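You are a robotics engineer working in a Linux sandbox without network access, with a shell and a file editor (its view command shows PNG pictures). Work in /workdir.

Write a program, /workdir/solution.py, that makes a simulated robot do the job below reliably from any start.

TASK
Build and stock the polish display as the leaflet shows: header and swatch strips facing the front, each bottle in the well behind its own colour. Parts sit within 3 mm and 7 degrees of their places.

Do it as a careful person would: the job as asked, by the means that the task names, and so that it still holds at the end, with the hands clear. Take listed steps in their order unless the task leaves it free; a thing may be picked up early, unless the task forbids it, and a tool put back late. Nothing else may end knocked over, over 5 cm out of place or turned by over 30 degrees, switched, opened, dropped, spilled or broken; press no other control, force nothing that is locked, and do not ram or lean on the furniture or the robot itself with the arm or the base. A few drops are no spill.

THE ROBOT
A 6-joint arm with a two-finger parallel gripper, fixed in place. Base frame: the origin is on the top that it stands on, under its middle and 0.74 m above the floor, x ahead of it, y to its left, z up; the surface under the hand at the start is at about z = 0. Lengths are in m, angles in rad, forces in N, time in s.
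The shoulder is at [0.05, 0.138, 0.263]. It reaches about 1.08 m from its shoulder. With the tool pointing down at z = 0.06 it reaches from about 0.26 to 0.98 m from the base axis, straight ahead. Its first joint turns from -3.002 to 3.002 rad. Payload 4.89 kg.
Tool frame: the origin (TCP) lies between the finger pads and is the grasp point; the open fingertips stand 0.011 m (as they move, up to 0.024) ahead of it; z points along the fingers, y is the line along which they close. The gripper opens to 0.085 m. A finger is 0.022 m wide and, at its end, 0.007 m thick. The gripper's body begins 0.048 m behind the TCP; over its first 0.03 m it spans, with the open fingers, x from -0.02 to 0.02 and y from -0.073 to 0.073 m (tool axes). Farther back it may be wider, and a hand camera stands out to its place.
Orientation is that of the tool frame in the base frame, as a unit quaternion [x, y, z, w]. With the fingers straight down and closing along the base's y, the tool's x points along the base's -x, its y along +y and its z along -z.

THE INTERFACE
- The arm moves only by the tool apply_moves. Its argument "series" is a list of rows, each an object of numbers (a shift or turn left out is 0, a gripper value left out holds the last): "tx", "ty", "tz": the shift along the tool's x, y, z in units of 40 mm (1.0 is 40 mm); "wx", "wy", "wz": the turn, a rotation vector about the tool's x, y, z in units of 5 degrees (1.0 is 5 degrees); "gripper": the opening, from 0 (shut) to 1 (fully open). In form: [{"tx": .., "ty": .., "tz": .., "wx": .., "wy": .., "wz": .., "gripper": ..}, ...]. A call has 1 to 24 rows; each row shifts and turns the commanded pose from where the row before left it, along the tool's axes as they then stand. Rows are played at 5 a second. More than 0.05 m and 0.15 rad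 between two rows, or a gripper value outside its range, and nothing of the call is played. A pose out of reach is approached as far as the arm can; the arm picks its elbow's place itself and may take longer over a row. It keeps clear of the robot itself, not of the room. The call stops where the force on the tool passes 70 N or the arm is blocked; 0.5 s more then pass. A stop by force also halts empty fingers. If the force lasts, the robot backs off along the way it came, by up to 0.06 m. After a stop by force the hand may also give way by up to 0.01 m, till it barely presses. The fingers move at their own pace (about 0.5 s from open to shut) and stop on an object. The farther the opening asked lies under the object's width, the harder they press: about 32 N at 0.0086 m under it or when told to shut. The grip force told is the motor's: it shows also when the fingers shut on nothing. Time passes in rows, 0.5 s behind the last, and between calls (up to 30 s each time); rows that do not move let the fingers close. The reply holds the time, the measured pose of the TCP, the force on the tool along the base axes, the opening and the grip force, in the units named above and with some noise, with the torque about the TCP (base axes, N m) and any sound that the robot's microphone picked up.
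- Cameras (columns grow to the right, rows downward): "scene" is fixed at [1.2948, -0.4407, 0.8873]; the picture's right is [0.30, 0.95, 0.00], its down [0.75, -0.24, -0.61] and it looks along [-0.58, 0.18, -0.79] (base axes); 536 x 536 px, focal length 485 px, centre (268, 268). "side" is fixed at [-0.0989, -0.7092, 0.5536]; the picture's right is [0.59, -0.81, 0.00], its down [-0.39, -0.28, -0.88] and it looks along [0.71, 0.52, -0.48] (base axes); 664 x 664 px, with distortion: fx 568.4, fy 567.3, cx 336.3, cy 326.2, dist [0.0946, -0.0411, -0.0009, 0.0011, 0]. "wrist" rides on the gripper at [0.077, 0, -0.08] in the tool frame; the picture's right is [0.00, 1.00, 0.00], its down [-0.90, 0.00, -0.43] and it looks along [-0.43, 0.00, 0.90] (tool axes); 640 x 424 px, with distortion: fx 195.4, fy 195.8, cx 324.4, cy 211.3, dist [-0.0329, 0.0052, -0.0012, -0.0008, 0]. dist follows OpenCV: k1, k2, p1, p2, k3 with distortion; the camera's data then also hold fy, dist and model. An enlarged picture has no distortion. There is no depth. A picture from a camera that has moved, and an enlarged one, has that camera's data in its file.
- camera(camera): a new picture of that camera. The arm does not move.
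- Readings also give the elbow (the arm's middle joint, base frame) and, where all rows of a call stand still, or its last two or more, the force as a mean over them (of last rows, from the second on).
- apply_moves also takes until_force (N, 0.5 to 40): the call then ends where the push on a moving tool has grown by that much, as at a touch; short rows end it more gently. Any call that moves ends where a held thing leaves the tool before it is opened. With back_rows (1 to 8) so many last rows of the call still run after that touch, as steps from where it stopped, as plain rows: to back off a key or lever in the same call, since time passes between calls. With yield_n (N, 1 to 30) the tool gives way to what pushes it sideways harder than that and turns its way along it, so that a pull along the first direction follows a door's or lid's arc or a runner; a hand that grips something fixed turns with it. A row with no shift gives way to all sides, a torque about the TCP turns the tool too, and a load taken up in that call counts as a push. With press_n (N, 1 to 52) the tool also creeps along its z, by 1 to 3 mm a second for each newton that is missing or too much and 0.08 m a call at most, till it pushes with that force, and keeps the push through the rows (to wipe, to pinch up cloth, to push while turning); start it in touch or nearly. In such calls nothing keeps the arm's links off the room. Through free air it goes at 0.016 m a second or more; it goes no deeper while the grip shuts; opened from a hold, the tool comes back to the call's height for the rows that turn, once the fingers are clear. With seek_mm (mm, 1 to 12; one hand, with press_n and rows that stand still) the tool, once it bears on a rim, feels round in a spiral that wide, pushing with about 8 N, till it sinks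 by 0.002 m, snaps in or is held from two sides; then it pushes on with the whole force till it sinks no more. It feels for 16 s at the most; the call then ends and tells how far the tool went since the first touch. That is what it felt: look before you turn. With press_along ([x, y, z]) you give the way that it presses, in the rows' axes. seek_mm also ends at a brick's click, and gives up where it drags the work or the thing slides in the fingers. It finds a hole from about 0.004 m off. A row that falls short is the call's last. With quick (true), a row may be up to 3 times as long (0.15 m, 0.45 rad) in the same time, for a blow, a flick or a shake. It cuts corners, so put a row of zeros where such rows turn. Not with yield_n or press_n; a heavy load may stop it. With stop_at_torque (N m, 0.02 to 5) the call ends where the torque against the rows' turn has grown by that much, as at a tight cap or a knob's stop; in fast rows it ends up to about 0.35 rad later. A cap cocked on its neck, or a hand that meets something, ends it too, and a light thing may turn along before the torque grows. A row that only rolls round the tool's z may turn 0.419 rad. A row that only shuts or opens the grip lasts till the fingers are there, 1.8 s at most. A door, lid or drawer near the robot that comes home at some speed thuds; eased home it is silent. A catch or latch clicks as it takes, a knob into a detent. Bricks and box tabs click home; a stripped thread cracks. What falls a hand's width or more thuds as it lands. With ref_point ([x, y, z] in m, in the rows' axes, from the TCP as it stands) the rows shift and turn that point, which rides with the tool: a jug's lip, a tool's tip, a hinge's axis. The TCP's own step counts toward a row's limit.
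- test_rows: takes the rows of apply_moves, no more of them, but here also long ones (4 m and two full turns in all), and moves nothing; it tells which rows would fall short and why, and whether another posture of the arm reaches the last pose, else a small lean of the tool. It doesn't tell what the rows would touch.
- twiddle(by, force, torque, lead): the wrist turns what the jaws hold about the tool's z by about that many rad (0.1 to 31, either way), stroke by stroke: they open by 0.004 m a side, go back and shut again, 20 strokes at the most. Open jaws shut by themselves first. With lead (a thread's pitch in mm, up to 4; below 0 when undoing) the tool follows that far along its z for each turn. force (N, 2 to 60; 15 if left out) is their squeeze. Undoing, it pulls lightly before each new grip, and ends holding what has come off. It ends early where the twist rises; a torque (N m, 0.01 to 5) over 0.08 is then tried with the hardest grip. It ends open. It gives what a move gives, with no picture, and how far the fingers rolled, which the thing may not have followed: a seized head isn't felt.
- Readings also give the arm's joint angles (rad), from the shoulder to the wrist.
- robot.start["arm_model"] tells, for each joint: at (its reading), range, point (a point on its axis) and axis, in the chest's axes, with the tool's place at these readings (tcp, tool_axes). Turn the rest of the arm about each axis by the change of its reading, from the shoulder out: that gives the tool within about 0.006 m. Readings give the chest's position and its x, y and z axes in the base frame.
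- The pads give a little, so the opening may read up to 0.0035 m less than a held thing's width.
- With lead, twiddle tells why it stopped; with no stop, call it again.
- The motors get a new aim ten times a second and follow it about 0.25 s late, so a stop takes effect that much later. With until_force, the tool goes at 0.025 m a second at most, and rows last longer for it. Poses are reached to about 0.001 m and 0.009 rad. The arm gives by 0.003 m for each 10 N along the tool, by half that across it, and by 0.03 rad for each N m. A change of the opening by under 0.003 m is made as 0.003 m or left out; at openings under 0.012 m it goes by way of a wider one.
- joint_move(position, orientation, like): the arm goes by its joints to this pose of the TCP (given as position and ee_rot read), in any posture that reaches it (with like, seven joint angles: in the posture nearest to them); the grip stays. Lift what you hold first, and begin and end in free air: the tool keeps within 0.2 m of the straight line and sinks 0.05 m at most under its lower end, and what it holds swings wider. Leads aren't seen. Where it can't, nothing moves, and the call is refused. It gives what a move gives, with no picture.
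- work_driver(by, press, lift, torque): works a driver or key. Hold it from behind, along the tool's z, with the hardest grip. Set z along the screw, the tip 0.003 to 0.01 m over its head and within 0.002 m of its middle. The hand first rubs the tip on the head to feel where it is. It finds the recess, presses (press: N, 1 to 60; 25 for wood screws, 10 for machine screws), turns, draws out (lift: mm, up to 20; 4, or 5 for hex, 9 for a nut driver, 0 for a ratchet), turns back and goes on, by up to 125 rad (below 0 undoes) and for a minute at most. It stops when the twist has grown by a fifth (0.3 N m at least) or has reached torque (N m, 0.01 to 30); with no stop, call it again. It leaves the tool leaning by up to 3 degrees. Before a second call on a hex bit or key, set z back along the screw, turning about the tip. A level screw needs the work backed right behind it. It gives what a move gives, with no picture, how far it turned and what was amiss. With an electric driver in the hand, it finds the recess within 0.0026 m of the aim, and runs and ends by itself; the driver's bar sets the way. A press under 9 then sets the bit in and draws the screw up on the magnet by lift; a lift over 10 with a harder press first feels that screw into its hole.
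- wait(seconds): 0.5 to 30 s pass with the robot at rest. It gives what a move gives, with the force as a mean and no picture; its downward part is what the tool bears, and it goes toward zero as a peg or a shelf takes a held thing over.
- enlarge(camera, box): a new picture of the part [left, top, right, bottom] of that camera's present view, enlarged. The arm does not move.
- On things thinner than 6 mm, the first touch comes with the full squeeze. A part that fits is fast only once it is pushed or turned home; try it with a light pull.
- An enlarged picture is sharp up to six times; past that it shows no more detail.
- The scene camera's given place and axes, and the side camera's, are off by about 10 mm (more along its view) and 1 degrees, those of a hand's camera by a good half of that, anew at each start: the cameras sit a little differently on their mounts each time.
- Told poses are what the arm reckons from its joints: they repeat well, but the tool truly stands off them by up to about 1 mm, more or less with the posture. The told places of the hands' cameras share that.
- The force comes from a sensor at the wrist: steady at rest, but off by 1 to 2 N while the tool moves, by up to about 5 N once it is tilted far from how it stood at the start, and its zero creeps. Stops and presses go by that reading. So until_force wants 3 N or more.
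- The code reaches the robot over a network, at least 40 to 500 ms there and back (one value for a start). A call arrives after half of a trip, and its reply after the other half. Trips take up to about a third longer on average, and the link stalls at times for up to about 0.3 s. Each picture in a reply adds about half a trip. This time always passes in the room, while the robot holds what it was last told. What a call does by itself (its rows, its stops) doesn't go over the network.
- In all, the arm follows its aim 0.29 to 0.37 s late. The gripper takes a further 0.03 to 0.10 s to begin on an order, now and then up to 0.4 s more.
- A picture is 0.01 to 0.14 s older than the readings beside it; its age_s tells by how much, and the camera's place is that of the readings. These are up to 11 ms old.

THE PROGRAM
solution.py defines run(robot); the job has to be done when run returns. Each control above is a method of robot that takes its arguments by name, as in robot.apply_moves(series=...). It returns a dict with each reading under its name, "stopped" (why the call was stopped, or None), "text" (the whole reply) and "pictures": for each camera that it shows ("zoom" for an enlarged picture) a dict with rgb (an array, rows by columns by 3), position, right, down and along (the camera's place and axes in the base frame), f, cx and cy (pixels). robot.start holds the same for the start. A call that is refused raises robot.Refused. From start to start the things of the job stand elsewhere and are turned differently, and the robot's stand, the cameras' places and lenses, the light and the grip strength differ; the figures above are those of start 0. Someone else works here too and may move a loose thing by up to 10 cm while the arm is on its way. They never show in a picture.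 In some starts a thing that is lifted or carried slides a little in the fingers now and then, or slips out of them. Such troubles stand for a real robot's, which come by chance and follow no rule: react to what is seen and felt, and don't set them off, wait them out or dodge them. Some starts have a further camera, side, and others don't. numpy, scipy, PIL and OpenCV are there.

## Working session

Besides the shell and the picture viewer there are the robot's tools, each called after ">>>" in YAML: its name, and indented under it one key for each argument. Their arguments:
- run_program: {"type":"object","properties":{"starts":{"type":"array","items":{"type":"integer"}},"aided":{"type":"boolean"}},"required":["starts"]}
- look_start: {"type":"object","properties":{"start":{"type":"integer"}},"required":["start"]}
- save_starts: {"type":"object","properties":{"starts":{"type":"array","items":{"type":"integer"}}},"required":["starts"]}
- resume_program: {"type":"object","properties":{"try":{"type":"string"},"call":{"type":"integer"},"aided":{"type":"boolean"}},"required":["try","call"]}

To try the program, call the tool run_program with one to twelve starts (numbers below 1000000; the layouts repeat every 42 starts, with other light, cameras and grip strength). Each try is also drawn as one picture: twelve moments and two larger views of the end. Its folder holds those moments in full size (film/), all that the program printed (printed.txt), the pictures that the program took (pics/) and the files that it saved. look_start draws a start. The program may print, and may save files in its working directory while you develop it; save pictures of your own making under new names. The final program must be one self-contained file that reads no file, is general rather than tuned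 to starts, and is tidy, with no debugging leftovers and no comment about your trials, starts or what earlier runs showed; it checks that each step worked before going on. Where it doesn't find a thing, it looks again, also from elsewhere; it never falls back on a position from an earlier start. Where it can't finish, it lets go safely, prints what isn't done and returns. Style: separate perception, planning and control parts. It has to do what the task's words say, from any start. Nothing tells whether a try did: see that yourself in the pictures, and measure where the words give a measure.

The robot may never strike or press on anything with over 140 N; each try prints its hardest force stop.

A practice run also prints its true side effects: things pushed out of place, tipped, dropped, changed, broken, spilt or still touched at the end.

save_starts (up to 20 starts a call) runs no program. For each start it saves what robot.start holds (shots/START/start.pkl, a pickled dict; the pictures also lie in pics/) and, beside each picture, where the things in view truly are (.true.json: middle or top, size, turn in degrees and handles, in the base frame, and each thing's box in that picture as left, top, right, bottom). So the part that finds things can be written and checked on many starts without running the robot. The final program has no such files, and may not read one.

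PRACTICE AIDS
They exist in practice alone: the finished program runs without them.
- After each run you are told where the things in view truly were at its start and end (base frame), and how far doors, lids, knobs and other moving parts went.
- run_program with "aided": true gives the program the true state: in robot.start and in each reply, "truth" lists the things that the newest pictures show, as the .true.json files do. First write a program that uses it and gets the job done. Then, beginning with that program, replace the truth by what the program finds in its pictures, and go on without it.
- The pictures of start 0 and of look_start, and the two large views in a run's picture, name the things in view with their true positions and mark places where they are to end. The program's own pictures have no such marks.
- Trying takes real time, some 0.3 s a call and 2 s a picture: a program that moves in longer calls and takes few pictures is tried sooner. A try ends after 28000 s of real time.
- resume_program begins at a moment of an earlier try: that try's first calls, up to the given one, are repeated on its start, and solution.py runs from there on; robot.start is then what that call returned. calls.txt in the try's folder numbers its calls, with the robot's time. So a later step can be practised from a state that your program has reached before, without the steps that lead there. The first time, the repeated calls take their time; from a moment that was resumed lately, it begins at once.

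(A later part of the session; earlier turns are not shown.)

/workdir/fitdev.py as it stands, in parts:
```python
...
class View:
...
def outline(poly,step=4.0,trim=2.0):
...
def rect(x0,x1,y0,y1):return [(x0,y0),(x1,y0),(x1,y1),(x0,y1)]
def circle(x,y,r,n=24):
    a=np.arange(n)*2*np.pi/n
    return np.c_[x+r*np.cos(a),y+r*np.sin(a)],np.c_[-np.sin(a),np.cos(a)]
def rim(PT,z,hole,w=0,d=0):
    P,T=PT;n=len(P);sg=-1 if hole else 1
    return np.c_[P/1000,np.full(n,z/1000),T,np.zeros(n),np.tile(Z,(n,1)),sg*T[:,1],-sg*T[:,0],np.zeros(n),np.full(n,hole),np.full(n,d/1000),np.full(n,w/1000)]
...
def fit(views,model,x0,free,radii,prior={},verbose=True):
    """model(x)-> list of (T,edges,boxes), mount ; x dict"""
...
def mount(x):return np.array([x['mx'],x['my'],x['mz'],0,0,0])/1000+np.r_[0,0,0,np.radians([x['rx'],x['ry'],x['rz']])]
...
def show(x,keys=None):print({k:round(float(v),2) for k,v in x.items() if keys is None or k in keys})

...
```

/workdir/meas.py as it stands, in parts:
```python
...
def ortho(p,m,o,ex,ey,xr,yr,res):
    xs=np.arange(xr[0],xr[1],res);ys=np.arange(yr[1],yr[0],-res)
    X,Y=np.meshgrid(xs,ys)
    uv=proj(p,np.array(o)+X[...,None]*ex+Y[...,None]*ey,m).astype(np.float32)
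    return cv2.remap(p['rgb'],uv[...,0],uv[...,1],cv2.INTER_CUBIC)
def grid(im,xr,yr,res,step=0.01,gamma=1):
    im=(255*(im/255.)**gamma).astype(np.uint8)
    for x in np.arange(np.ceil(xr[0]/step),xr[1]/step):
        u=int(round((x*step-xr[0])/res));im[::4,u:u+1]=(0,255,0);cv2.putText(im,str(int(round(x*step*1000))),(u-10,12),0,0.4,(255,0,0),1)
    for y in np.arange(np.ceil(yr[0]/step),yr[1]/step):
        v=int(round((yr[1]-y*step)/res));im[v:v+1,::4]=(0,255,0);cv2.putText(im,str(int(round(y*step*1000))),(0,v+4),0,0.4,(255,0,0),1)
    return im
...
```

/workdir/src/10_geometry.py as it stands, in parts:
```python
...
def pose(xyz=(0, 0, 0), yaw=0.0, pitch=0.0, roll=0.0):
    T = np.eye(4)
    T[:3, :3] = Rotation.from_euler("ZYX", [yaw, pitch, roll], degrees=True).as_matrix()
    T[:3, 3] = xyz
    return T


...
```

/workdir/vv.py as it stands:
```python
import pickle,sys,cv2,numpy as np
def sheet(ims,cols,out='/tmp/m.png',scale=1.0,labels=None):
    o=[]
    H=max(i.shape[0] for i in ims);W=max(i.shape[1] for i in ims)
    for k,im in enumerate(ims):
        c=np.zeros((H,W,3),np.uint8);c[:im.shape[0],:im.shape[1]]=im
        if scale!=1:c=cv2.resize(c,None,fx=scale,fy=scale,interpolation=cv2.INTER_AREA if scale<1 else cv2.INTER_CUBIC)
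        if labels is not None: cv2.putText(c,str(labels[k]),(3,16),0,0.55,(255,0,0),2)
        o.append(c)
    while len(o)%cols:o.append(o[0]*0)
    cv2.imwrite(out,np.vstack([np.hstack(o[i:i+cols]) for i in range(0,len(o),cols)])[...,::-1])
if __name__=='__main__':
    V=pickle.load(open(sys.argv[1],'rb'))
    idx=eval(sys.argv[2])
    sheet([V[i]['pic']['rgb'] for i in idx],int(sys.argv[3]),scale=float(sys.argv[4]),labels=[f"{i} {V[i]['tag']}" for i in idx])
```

View /tmp/m.png

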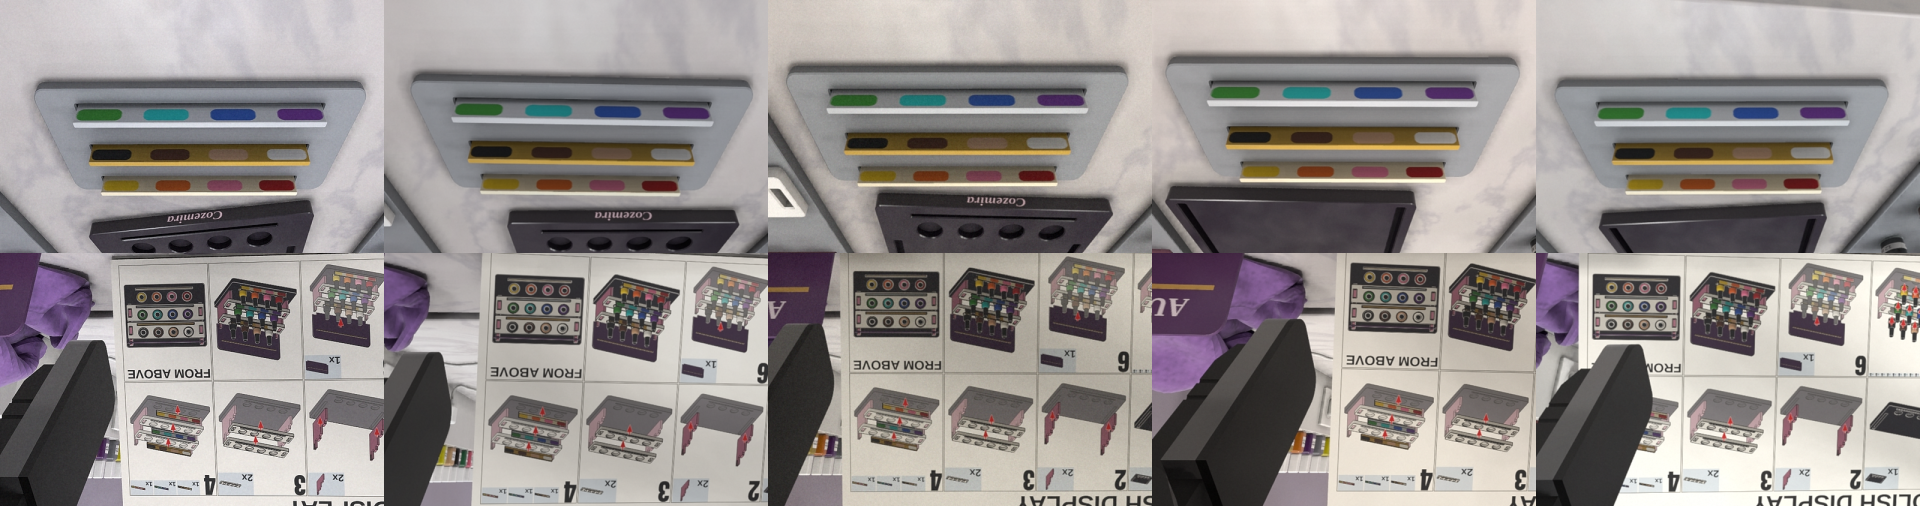

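```bash
cd /workdir; cat > o3.py <<'E'
import meas
from meas import *
from fitdev import mount
from vv import sheet
V=pickle.load(open('runs/010_start0/views.pkl','rb'))
x=pickle.load(open('x0.pkl','rb'));m=mount(x)
p=V[21]['pic'];o=np.array([0.374,-0.276,0.004]);d=o-p['position'];ex=np.cross(d,[0,0,1]);ex/=np.linalg.norm(ex)
xr=(-.025,.025);yr=(-.008,.085);res=0.00016
a=grid(ortho(p,m,o,ex,np.array([0,0,1]),xr,yr,res),xr,yr,res,0.005,gamma=.8)
ims=[]
for i in(22,24,26):
    st=V[i]['st'];R=Rot.from_quat(st['ee_rot']).as_matrix()
    xr=(-.09,.09) if i<26 else (-.06,.12);yr=(-.04,.19);res=0.0004
    ims.append(grid(ortho(V[i]['pic'],np.zeros(6),st['position'],R[:,1] if i<26 else R[:,0],-R[:,2],xr,yr,res),xr,yr,res,0.02,gamma=.6))
H=max(i.shape[0] for i in ims+[a])
cv2.imwrite('/tmp/m.png',np.hstack([np.pad(i,((0,H-i.shape[0]),(0,0),(0,0))) for i in [a]+ims])[...,::-1])
E
python3 o3.py
cat > cal2.py <<'E'
from fitdev import *
V=pickle.load(open('runs/010_start0/views.pkl','rb'));V0=pickle.load(open('runs/007_start0/views.pkl','rb'))
views=[View(v['pic']) for v in V if v['tag'] in('base','close')]+[View(v['pic']) for v in V0 if v['tag']=='baseq']
x=pickle.load(open('x0.pkl','rb'))
def model(x):
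    E=[rim(outline(rect(-x['W']/2,x['W']/2,-x['D']/2,x['D']/2),5,9),20,0,x['c0'],x['c0'])]
    for g,z,w,d in((0,20,x['cw'],x['c']),):
        for s in(-1,1):E.append(rim(outline(rect(s*x['sx']-x['sw']/2,s*x['sx']+x['sw']/2,x['sy']-x['sl']/2,x['sy']+x['sl']/2)),z,1,w,d))
        E.append(rim(outline(rect(-x['gl']/2,x['gl']/2,x['gy']-x['gw']/2,x['gy']+x['gw']/2)),z,1,w,d))
        for k in range(4):E.append(rim(circle((k-1.5)*x['wp'],x['wy'],x['wr']),z,1,w,d))
    return [(pose(np.array([x['x'],x['y'],x['z']])/1000,x['yaw']),np.vstack(E),None)],mount(x)
x.update(c=2,cw=2,sx=112,sw=9.2,sl=131,gw=5,gl=181,gy=-85,wy=-59,wp=48,wr=14.7,c0=1)
M=['mx','my','mz','rx','ry','rz'];G=['sx','sw','sy','sl','gl','gy','gw','wp','wy','wr']
x,obs,res=fit(views,model,x,['x','y','yaw']+M,[0.001,0.001]);show(x,M+['x','y','yaw'])
x,obs,res=fit(views,model,x,['x','y','yaw','c']+M+G,[0.0006]*3);show(x)
pickle.dump(x,open('x1.pkl','wb'))
E
python3 cal2.py; python3 vv.py runs/010_start0/views.pkl "[3,9,13]" 3 1; cp /tmp/m.png /tmp/m2.png; python3 o3.py
```

```text
0.001 6919 med 0.203 in 0.72
0.001 6875 med 0.178 in 0.74
{'x': 625.6, 'y': -98.7, 'yaw': 7.57, 'mx': -1.34, 'my': -4.3, 'mz': -4.25, 'rx': 0.23, 'ry': -0.61, 'rz': 0.15}
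0.0006 6867 med 0.142 in 0.78
0.0006 6876 med 0.138 in 0.79
0.0006 6878 med 0.134 in 0.79
{'x': 625.61, 'y': -98.68, 'z': 0.0, 'yaw': 7.54, 'pitch': 0.0, 'roll': 0.0, 'mx': -1.49, 'my': -4.22, 'mz': -4.35, 'rx': 0.23, 'ry': -0.6, 'rz': 0.19, 'W': 256.0, 'D': 200.0, 'c0': 1.0, 'c': 1.42, 'cw': 2.0, 'sx': 111.71, 'sw': 9.34, 'sy': 27.96, 'sl': 130.75, 'gl': 181.05, 'gy': -84.96, 'gw': 4.85, 'wp': 48.0, 'wy': -58.99, 'wr': 14.69, 'off': 0.5}
```

View /tmp/m.png

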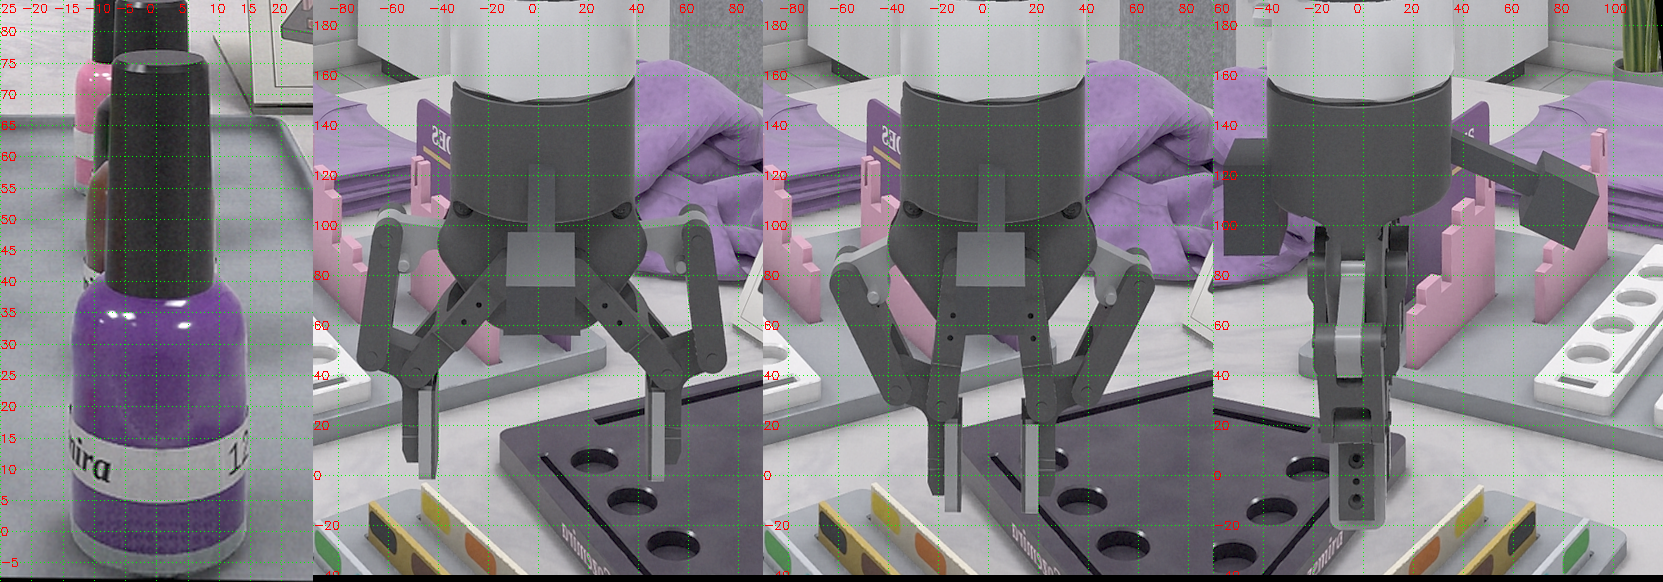

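```bash
cd /workdir; ls; ls src runs; cat src/10_geometry.py; cat probe_lib.py
```

```text
cal0.py
cal1.py
cal2.py
crop.py
epi.py
fitdev.py
meas.py
mont.py
o2.py
o3.py
pics
probe_lib.py
runs
shots
solution.py
src
start0
tab.py
vv.py
x0.pkl
x1.pkl
runs:
003_start0
005_start9
006_start0
007_start0
008_start0
009_start0
010_start0
010_start17
010_start28
010_start33
010_start9

src:
10_geometry.py
# ----------------------------------------------------------------------------
# Geometry: poses are 4 x 4 matrices, lengths in m, angles in degrees
# ----------------------------------------------------------------------------
X, Y, Z = np.eye(3)


def pose(xyz=(0, 0, 0), yaw=0.0, pitch=0.0, roll=0.0):
    T = np.eye(4)
    T[:3, :3] = Rotation.from_euler("ZYX", [yaw, pitch, roll], degrees=True).as_matrix()
    T[:3, 3] = xyz
    return T


def frame(R, origin):
    T = np.eye(4)
    T[:3, :3] = R
    T[:3, 3] = origin
    return T


def twist(v):
    """Pose from a shift and a rotation vector (rad)."""
    return frame(cv2.Rodrigues(np.array(v[3:6], float))[0], v[:3])


def inv(T):
    return frame(T[:3, :3].T, -T[:3, :3].T @ T[:3, 3])


def apply(T, points):
    return np.asarray(points, float) @ T[:3, :3].T + T[:3, 3]


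def shifted(T, by):
    return frame(T[:3, :3], T[:3, 3] + by)


def raised(T, by):
    return shifted(T, Z * by)


def rotvec(R):
    return Rotation.from_matrix(R).as_rotvec()


def yaw_of(T):
    return np.degrees(np.arctan2(T[1, 0], T[0, 0]))


def lean_of(T):
    return np.degrees(np.arccos(np.clip(T[2, 2], -1, 1)))


def wrap(angle):
    return (angle + 180.0) % 360.0 - 180.0


def unit(v):
    return v / np.maximum(np.linalg.norm(v, axis=-1, keepdims=True), 1e-12)


def apart(A, B):
    """Distance and angle between two poses."""
    return (np.linalg.norm(A[:3, 3] - B[:3, 3]),
            np.degrees(np.linalg.norm(rotvec(A[:3, :3].T @ B[:3, :3]))))


def box(x, y, z):
    """Box as its two corners, from its three ranges in mm."""
    return np.array([x, y, z], float).T / 1000


def corners(b):
    return np.array([[b[i, 0], b[j, 1], b[k, 2]] for i in (0, 1) for j in (0, 1) for k in (0, 1)])


def rays_hit(eye, points, boxes):
    """Which of the segments from eye to the points pass through one of the boxes."""
    d = points - eye
    d = np.where(np.abs(d) < 1e-9, 1e-9, d)[:, None]
    a, b = (boxes[:, 0] - eye) / d, (boxes[:, 1] - eye) / d
    near, far = np.minimum(a, b).max(2), np.maximum(a, b).min(2)
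    return ((near < far) & (near < 1) & (far > 0)).any(1)
import numpy as np, time, pickle
from scipy.spatial.transform import Rotation as Rot
CAM=np.array([0.0765,0,-0.0797])
def pose(r): return np.array(r['position']), Rot.from_quat(r['ee_rot']).as_matrix()
def tool(yaw,tilt=0,roll=0):
    return Rot.from_euler('z',yaw,degrees=True).as_matrix()@np.diag([-1.,1,-1])@Rot.from_euler('y',tilt,degrees=True).as_matrix()@Rot.from_euler('x',roll,degrees=True).as_matrix()
class A:
    def __init__(s,robot): s.r=robot; s.st=robot.start; s.views=[]
    def goto(s,p,R,**kw):
        p=np.array(p)
        p0,R0=pose(s.st)
        rv=Rot.from_matrix(R0.T@R).as_rotvec()
        n=int(max(1,np.ceil(np.linalg.norm(p-p0)/0.04),np.ceil(np.linalg.norm(rv)/0.14)))
        rows=[];Rc=R0
        for i in range(n):
            d=Rc.T@(p-p0)/n/0.04; w=np.degrees(rv/n)/5
            rows.append(dict(tx=d[0],ty=d[1],tz=d[2],wx=w[0],wy=w[1],wz=w[2]))
            Rc=Rc@Rot.from_rotvec(rv/n).as_matrix()
        for i in range(0,n,24):
            s.st=s.r.apply_moves(series=rows[i:i+24],**kw)
        s.st=s.r.wait(seconds=0.5)
        p1,R1=pose(s.st)
        print(' err',np.round((p1-p)*1000,2),np.round(np.degrees(Rot.from_matrix(R1@R.T).as_rotvec()),2),s.st['joint angles'],s.st['ft_force'])
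    def cam_to(s,target,dist,R):
        s.goto(np.array(target)-R[:,2]*dist-R@CAM,R)
    def shot(s,tag,pts=None):
        if pts is None:
            p=s.r.camera(camera='wrist')['pictures']['wrist']
        else:
            if np.ndim(pts)==1: box=pts
            else:
                p0,R=pose(s.st); c=p0+R@CAM
                Rc=np.array([[0,1,0],[-0.903,0,-0.43],[-0.43,0,0.903]])@R.T
                q=(np.array(pts)-c)@Rc.T
                uv=q[:,:2]/q[:,2:]*195.4+[324.4,211.3]
                box=[max(0,uv[:,0].min()),max(0,uv[:,1].min()),min(640,uv[:,0].max()),min(424,uv[:,1].max())]
            p=s.r.enlarge(camera='wrist',box=[int(b) for b in box])['pictures']['zoom']
        s.views.append(dict(tag=tag,pic=p,st={k:v for k,v in s.st.items() if k not in('pictures','truth')}))
    def save(s): pickle.dump(s.views,open('views.pkl','wb'))
def boxpts(t,m=0.012,lo=(-1,-1),hi=(1,1)):
    R=Rot.from_euler('z',t['yaw'],degrees=True).as_matrix();h=np.array(t['size'])/2+m
    return np.array([t['centre']+R@(h*[a,b,c]) for a in(lo[0],hi[0]) for b in(lo[1],hi[1]) for c in(-1,1)])
```

```bash
cd /workdir; cat fitdev.py; cat vv.py; cat crop.py; python -c "
import json
print(json.dumps(json.load(open('shots/0/pics/000_scene.true.json')))[:3000])" 2>/dev/null || ls shots/0 shots/0/pics
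```

```text
import numpy as np,cv2,pickle
from scipy.spatial.transform import Rotation
exec(open('/workdir/src/10_geometry.py').read())
OFF=[0.5]
class View:
    def __init__(s,p):
        R=np.array([p['right'],p['down'],p['along']]).T;U,_,W=np.linalg.svd(R)
        s.told=frame(U@W,p['position']);s.f=p['f'];s.c=np.array([p['cx'],p['cy']]);s.rgb=p['rgb']
        s.img=cv2.GaussianBlur(p['rgb'].astype(np.float32)/255,(0,0),0.7)
    def proj(s,C,P):
        q=(P-C[:3,3])@C[:3,:3];return q[:,:2]/q[:,2:]*s.f+s.c-OFF[0]
def outline(poly,step=4.0,trim=2.0):
    P=[];T=[]
    poly=np.array(poly,float)
    for a,b in zip(poly,np.roll(poly,-1,0)):
        L=np.linalg.norm(b-a);t=(b-a)/L
        tr=min(trim,L*0.35)
        n=max(2,int(round(L/step/2))*2)
        n=NS.setdefault((KEY[0],len(P)),n)
        for u in np.linspace(tr,L-tr,n):P.append(a+t*u);T.append(t)
    KEY[0]+=1
    return np.array(P),np.array(T)
NS={};KEY=[0]
def rect(x0,x1,y0,y1):return [(x0,y0),(x1,y0),(x1,y1),(x0,y1)]
def circle(x,y,r,n=24):
    a=np.arange(n)*2*np.pi/n
    return np.c_[x+r*np.cos(a),y+r*np.sin(a)],np.c_[-np.sin(a),np.cos(a)]
def rim(PT,z,hole,w=0,d=0):
    P,T=PT;n=len(P);sg=-1 if hole else 1
    return np.c_[P/1000,np.full(n,z/1000),T,np.zeros(n),np.tile(Z,(n,1)),sg*T[:,1],-sg*T[:,0],np.zeros(n),np.full(n,hole),np.full(n,d/1000),np.full(n,w/1000)]
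def search(v,uv,nrm,R):
    s=np.arange(-R-1,R+1.01,0.5);tg=np.c_[-nrm[:,1],nrm[:,0]]
    pr=0
    for k in(-2,-1,0,1,2):
        g=(uv[:,None]+s[None,:,None]*nrm[:,None]+k*tg[:,None]).astype(np.float32)
        pr=pr+cv2.remap(v.img,g[...,0],g[...,1],cv2.INTER_LINEAR)/5
    g=np.linalg.norm(pr[:,2:]-pr[:,:-2],axis=2)/(2*np.sqrt(pr.mean((1,2))+0.02))[:,None];s=s[1:-1]
    w=g[:,1:-1]*((g[:,1:-1]>=g[:,2:])&(g[:,1:-1]>g[:,:-2]))*np.exp(-0.5*(s[1:-1]/(0.7*R))**2)
    k=w.argmax(1)+1;i=np.arange(len(k));a,b,c=g[i,k-1],g[i,k],g[i,k+1]
    return s[k]+0.5*np.clip(0.5*(a-c)/np.minimum(a-2*b+c,-1e-9),-1,1),b*(w.max(1)>0)
def fit(views,model,x0,free,radii,prior={},verbose=True):
    """model(x)-> list of (T,edges,boxes), mount ; x dict"""
    x=dict(x0)
    def ev(x):
        KEY[0]=0;return model(x)
    for rad in radii:
        bodies,m=ev(x);obs=[]
        for vi,v in enumerate(views):
            C=v.told@twist(m)
            for bi,(T,E,B) in enumerate(bodies):
                eye=apply(inv(T),C[:3,3]);d=unit(eye-E[:,:3])
                f1=(d*E[:,6:9]).sum(1);f2=(d*E[:,9:12]).sum(1)
                ok=((f1>0.03)&((f2<0)|(E[:,12]>0)))|((f2>0.03)&(f1<0))
                fc=f1*E[:,14]+f2*E[:,13]
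                use2=np.where((f1>0)&(f2>0),True,np.where(f1>0,fc>0,fc<0))
                off=use2
                P=apply(T,vert(E,off))
                for T2,_,B2 in bodies:
                    if B2 is not None: ok&=~rays_hit(apply(inv(T2),C[:3,3]),apply(inv(T2),P+unit(C[:3,3]-P)*0.002),B2)
                uv=v.proj(C,P);t=v.proj(C,P+E[:,3:6]@T[:3,:3].T*1e-3)-uv
                dist=(P-C[:3,3])@C[:3,2]
                R=max(2.0,rad*v.f/np.median(np.abs(dist)))
                ok&=(dist>0)&(uv>4).all(1)&(uv<np.array(v.rgb.shape[1::-1])-5).all(1)
                if ok.sum()<5:continue
                t=unit(t);n=np.c_[-t[:,1],t[:,0]]
                s,g=search(v,uv[ok],n[ok],R)
                i=np.where(ok)[0]
                obs.append((vi,bi,i,uv[ok]+s[:,None]*n[ok],n[ok],np.clip((g-0.012)/0.05,0,1),dist[ok]/v.f,off[ok]))
        def res(x):
            bodies,m=ev(x);o=[]
            for vi,bi,i,q,n,w,sc,off in obs:
                v=views[vi];T,E,_=bodies[bi]
                o.append(((v.proj(v.told@twist(m),apply(T,vert(E[i],off)))-q)*n).sum(1)*sc*1000)
            return np.concatenate(o)
        W=np.concatenate([o[5] for o in obs])
        r=res(x);J=[]
        for k in free:
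            y=dict(x);y[k]+=1e-3;J.append((res(y)-r)/1e-3)
        J=np.array(J).T;dx=np.zeros(len(free))
        for it in range(8):
            rr=r+J@dx;w=W/(1+(rr/max(0.2,rad*1000*0.25))**2)**2
            H=J.T@(J*w[:,None])+1e-6*np.eye(len(free));g=J.T@(w*rr)
            for k,(mu,sg) in prior.items():
                j=free.index(k);H[j,j]+=(1/sg)**2;g[j]+=(x[k]+dx[j]-mu)/sg**2
            dx-=np.linalg.solve(H,g)
        for k,d in zip(free,dx):x[k]+=d
        if verbose:print(rad,len(r),'med',np.median(np.abs(rr[W>0.5])).round(3),'in',(np.abs(rr[W>.5])<0.4).mean().round(2))
    return x,obs,res
def mount(x):return np.array([x['mx'],x['my'],x['mz'],0,0,0])/1000+np.r_[0,0,0,np.radians([x['rx'],x['ry'],x['rz']])]
def draw(views,obs,vi,model,x,scale=2):
    v=views[vi];im=cv2.resize((255*(v.rgb/255.)**0.7).astype(np.uint8),None,fx=scale,fy=scale,interpolation=cv2.INTER_CUBIC)
    KEY[0]=0;bodies,m=model(x)
    for o in obs:
        if o[0]!=vi:continue
        T,E,_=bodies[o[1]];uv=v.proj(v.told@twist(m),apply(T,vert(E[o[2]],o[7])))
        for p in uv:cv2.circle(im,tuple(((p+.5)*scale*16-8).astype(int).tolist()),16,(0,255,0),-1,cv2.LINE_AA,4)
    return im
def show(x,keys=None):print({k:round(float(v),2) for k,v in x.items() if keys is None or k in keys})

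def vert(E,use2):return E[:,:3]-np.where(use2[:,None],E[:,6:9]*E[:,13:14],E[:,9:12]*E[:,14:15])
def plate(poly,th,c,step=4.0,skip=()):
    """outline in x,z (ccw), thickness along y"""
    P,T=outline(poly,step,1.5);n=len(P);E=[]
    o=np.zeros(n)
    for s in(-1,1):
        E.append(np.c_[P[:,0]/1000,o+s*th/2000,P[:,1]/1000,T[:,0],o,T[:,1],o,o+s,o,T[:,1],o,-T[:,0],o,o+c/1000,o+c/1000])
    poly=np.array(poly,float)
    for k in range(len(poly)):
        a,b,d=poly[k-1],poly[k],poly[(k+1)%len(poly)];t1=unit(b-a);t2=unit(d-b)
        if t1[0]*t2[1]-t1[1]*t2[0]>0.9:
            for y in(-0.2,0,0.2):E.append([[b[0]/1000,y*th/1000,b[1]/1000,0,1,0,t1[1],0,-t1[0],t2[1],0,-t2[0],0,c/1000,c/1000]])
    return np.vstack(E)
def P6(x,p):return pose(np.array([x[p+'x'],x[p+'y'],x[p+'z']])/1000,x[p+'yaw'],x.get(p+'pitch',0),x.get(p+'roll',0))
import pickle,sys,cv2,numpy as np
def sheet(ims,cols,out='/tmp/m.png',scale=1.0,labels=None):
    o=[]
    H=max(i.shape[0] for i in ims);W=max(i.shape[1] for i in ims)
    for k,im in enumerate(ims):
        c=np.zeros((H,W,3),np.uint8);c[:im.shape[0],:im.shape[1]]=im
        if scale!=1:c=cv2.resize(c,None,fx=scale,fy=scale,interpolation=cv2.INTER_AREA if scale<1 else cv2.INTER_CUBIC)
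        if labels is not None: cv2.putText(c,str(labels[k]),(3,16),0,0.55,(255,0,0),2)
        o.append(c)
    while len(o)%cols:o.append(o[0]*0)
    cv2.imwrite(out,np.vstack([np.hstack(o[i:i+cols]) for i in range(0,len(o),cols)])[...,::-1])
if __name__=='__main__':
    V=pickle.load(open(sys.argv[1],'rb'))
    idx=eval(sys.argv[2])
    sheet([V[i]['pic']['rgb'] for i in idx],int(sys.argv[3]),scale=float(sys.argv[4]),labels=[f"{i} {V[i]['tag']}" for i in idx])
import pickle,numpy as np,cv2,os,json,glob
def truth(i):
    T={}
    for f in glob.glob(f'shots/{i}/pics/*.true.json'):
        for t in json.load(open(f))['things']:
            T[(t['name'],tuple(t['centre']))]=t
    return list(T.values())
def proj(p,P):
    d=np.asarray(P)-p['position']
    z=d@p['along']
    return np.stack([p['cx']+p['f']*(d@p['right'])/z,p['cy']+p['f']*(d@p['down'])/z],-1)
if __name__=='__main__':
  ims=[]
  rows=[]
  for i in range(42):
    if not os.path.exists(f'shots/{i}'): continue
    s=pickle.load(open(f'shots/{i}/start.pkl','rb'))
    T=truth(i)
    b=[t for t in T if t['name']=='display base'][0]
    c=np.array(b['centre'])
    p=s['pictures']['scene']
    xs=np.arange(-0.55,0.55,0.0022)+c[0]; ys=c[1]+0.35-np.arange(0,0.7,0.0022)
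    X,Y=np.meshgrid(xs,ys)
    uv=proj(p,np.stack([X,Y,0*X+0.02],-1)).astype(np.float32)
    im=cv2.remap(p['rgb'],uv[...,0],uv[...,1],cv2.INTER_CUBIC)
    cv2.putText(im,str(i),(5,25),0,0.9,(255,0,0),2)
    ims.append(im)
    print(i,len(T),[ (t['name'].split()[0 if 'display' not in t['name'] else 1],t['centre'][:2],t['yaw']) for t in T if 'bottle' not in t['name']])
  ims.append(ims[0]*0)
  for k in range(2):
    o=np.vstack([np.hstack(ims[k*20+r*4:k*20+r*4+4]) for r in range(5)])
    cv2.imwrite(f'/tmp/m{k}.png',o[...,::-1])
{"time_s": 0.0, "things": [{"name": "display base", "centre": [0.625, -0.099, 0.01], "size": [0.256, 0.2, 0.02], "yaw": 8.0, "tilt": 0, "foot_top_z": [0.0, 0.02], "box": [260, 198, 385, 304]}, {"name": "stepped side", "centre": [0.914, -0.127, 0.061], "size": [0.13, 0.008, 0.114], "yaw": 4.0, "tilt": 0, "foot_top_z": [0.004, 0.118], "box": [344, 317, 388, 382]}, {"name": "display tier", "centre": [0.977, -0.327, 0.023], "size": [0.246, 0.053, 0.014], "yaw": 4.0, "tilt": 0, "foot_top_z": [0.016, 0.03], "box": [240, 349, 317, 483]}, {"name": "stepped side", "centre": [1.017, -0.174, 0.061], "size": [0.13, 0.008, 0.114], "yaw": 4.0, "tilt": 0, "foot_top_z": [0.004, 0.118], "box": [343, 368, 391, 441]}, {"name": "display tier", "centre": [0.972, -0.244, 0.023], "size": [0.246, 0.053, 0.014], "yaw": 4.0, "tilt": 0, "foot_top_z": [0.016, 0.03], "box": [279, 336, 361, 464]}, {"name": "header panel", "centre": [0.96, -0.071, 0.065], "size": [0.25, 0.004, 0.122], "yaw": 4.0, "tilt": 0, "foot_top_z": [0.004, 0.126], "box": [365, 286, 449, 423]}, {"name": "red lacquer bottle", "centre": [0.212, -0.064, 0.042], "size": [0.027, 0.027, 0.076], "yaw": 1.0, "tilt": 0, "foot_top_z": [0.004, 0.08], "box": [273, 117, 283, 144]}, {"name": "pink lacquer bottle", "centre":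 [0.362, -0.079, 0.042], "size": [0.027, 0.027, 0.076], "yaw": 131.0, "tilt": 0, "foot_top_z": [0.004, 0.08], "box": [285, 151, 296, 179]}, {"name": "orange lacquer bottle", "centre": [0.296, -0.278, 0.042], "size": [0.027, 0.027, 0.076], "yaw": 1.0, "tilt": 0, "foot_top_z": [0.004, 0.08], "box": [206, 152, 217, 179]}, {"name": "yellow lacquer bottle", "centre": [0.216, -0.208, 0.042], "size": [0.027, 0.027, 0.076], "yaw": 1.0, "tilt": 0, "foot_top_z": [0.004, 0.08], "box": [224, 128, 234, 155]}, {"name": "cream swatch strip", "centre": [0.633, -0.254, 0.017], "size": [0.18, 0.004, 0.025], "yaw": -1.0, "tilt": 0, "foot_top_z": [0.004, 0.029], "box": [247, 232, 270, 297]}, {"name": "purple lacquer bottle", "centre": [0.374, -0.276, 0.042], "size": [0.027, 0.027, 0.076], "yaw": 1.0, "tilt": 0, "foot_top_z": [0.004, 0.08], "box": [214, 171, 226, 198]}, {"name": "blue lacquer bottle", "centre": [0.294, -0.206, 0.042], "size": [0.027, 0.027, 0.076], "yaw": 1.0, "tilt": 0, "foot_top_z": [0.004, 0.08], "box": [232, 146, 243, 173]}, {"name": "teal lacquer bottle", "centre": [0.214, -0.136, 0.042], "size": [0.027, 0.027, 0.076], "yaw": 1.0, "tilt": 0, "foot_top_z": [0.004, 0.08], "box": [249, 123, 259, 150]}, {"name": "green lacquer bottle", "centre": [0.292, -0.134, 0.042], "size": [0.027, 0.027, 0.076], "yaw": 1.0, "tilt": 0, "foot_top_z": [0.004, 0.08], "box": [257, 140, 268, 167]}, {"name": "silver swatch strip", "centre": [0.631, -0.322, 0.017], "size": [0.18, 0.004, 0.025], "yaw": -1.0, "tilt": 0, "foot_top_z": [0.004, 0.029], "box": [219, 238, 240, 304]}]}
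```

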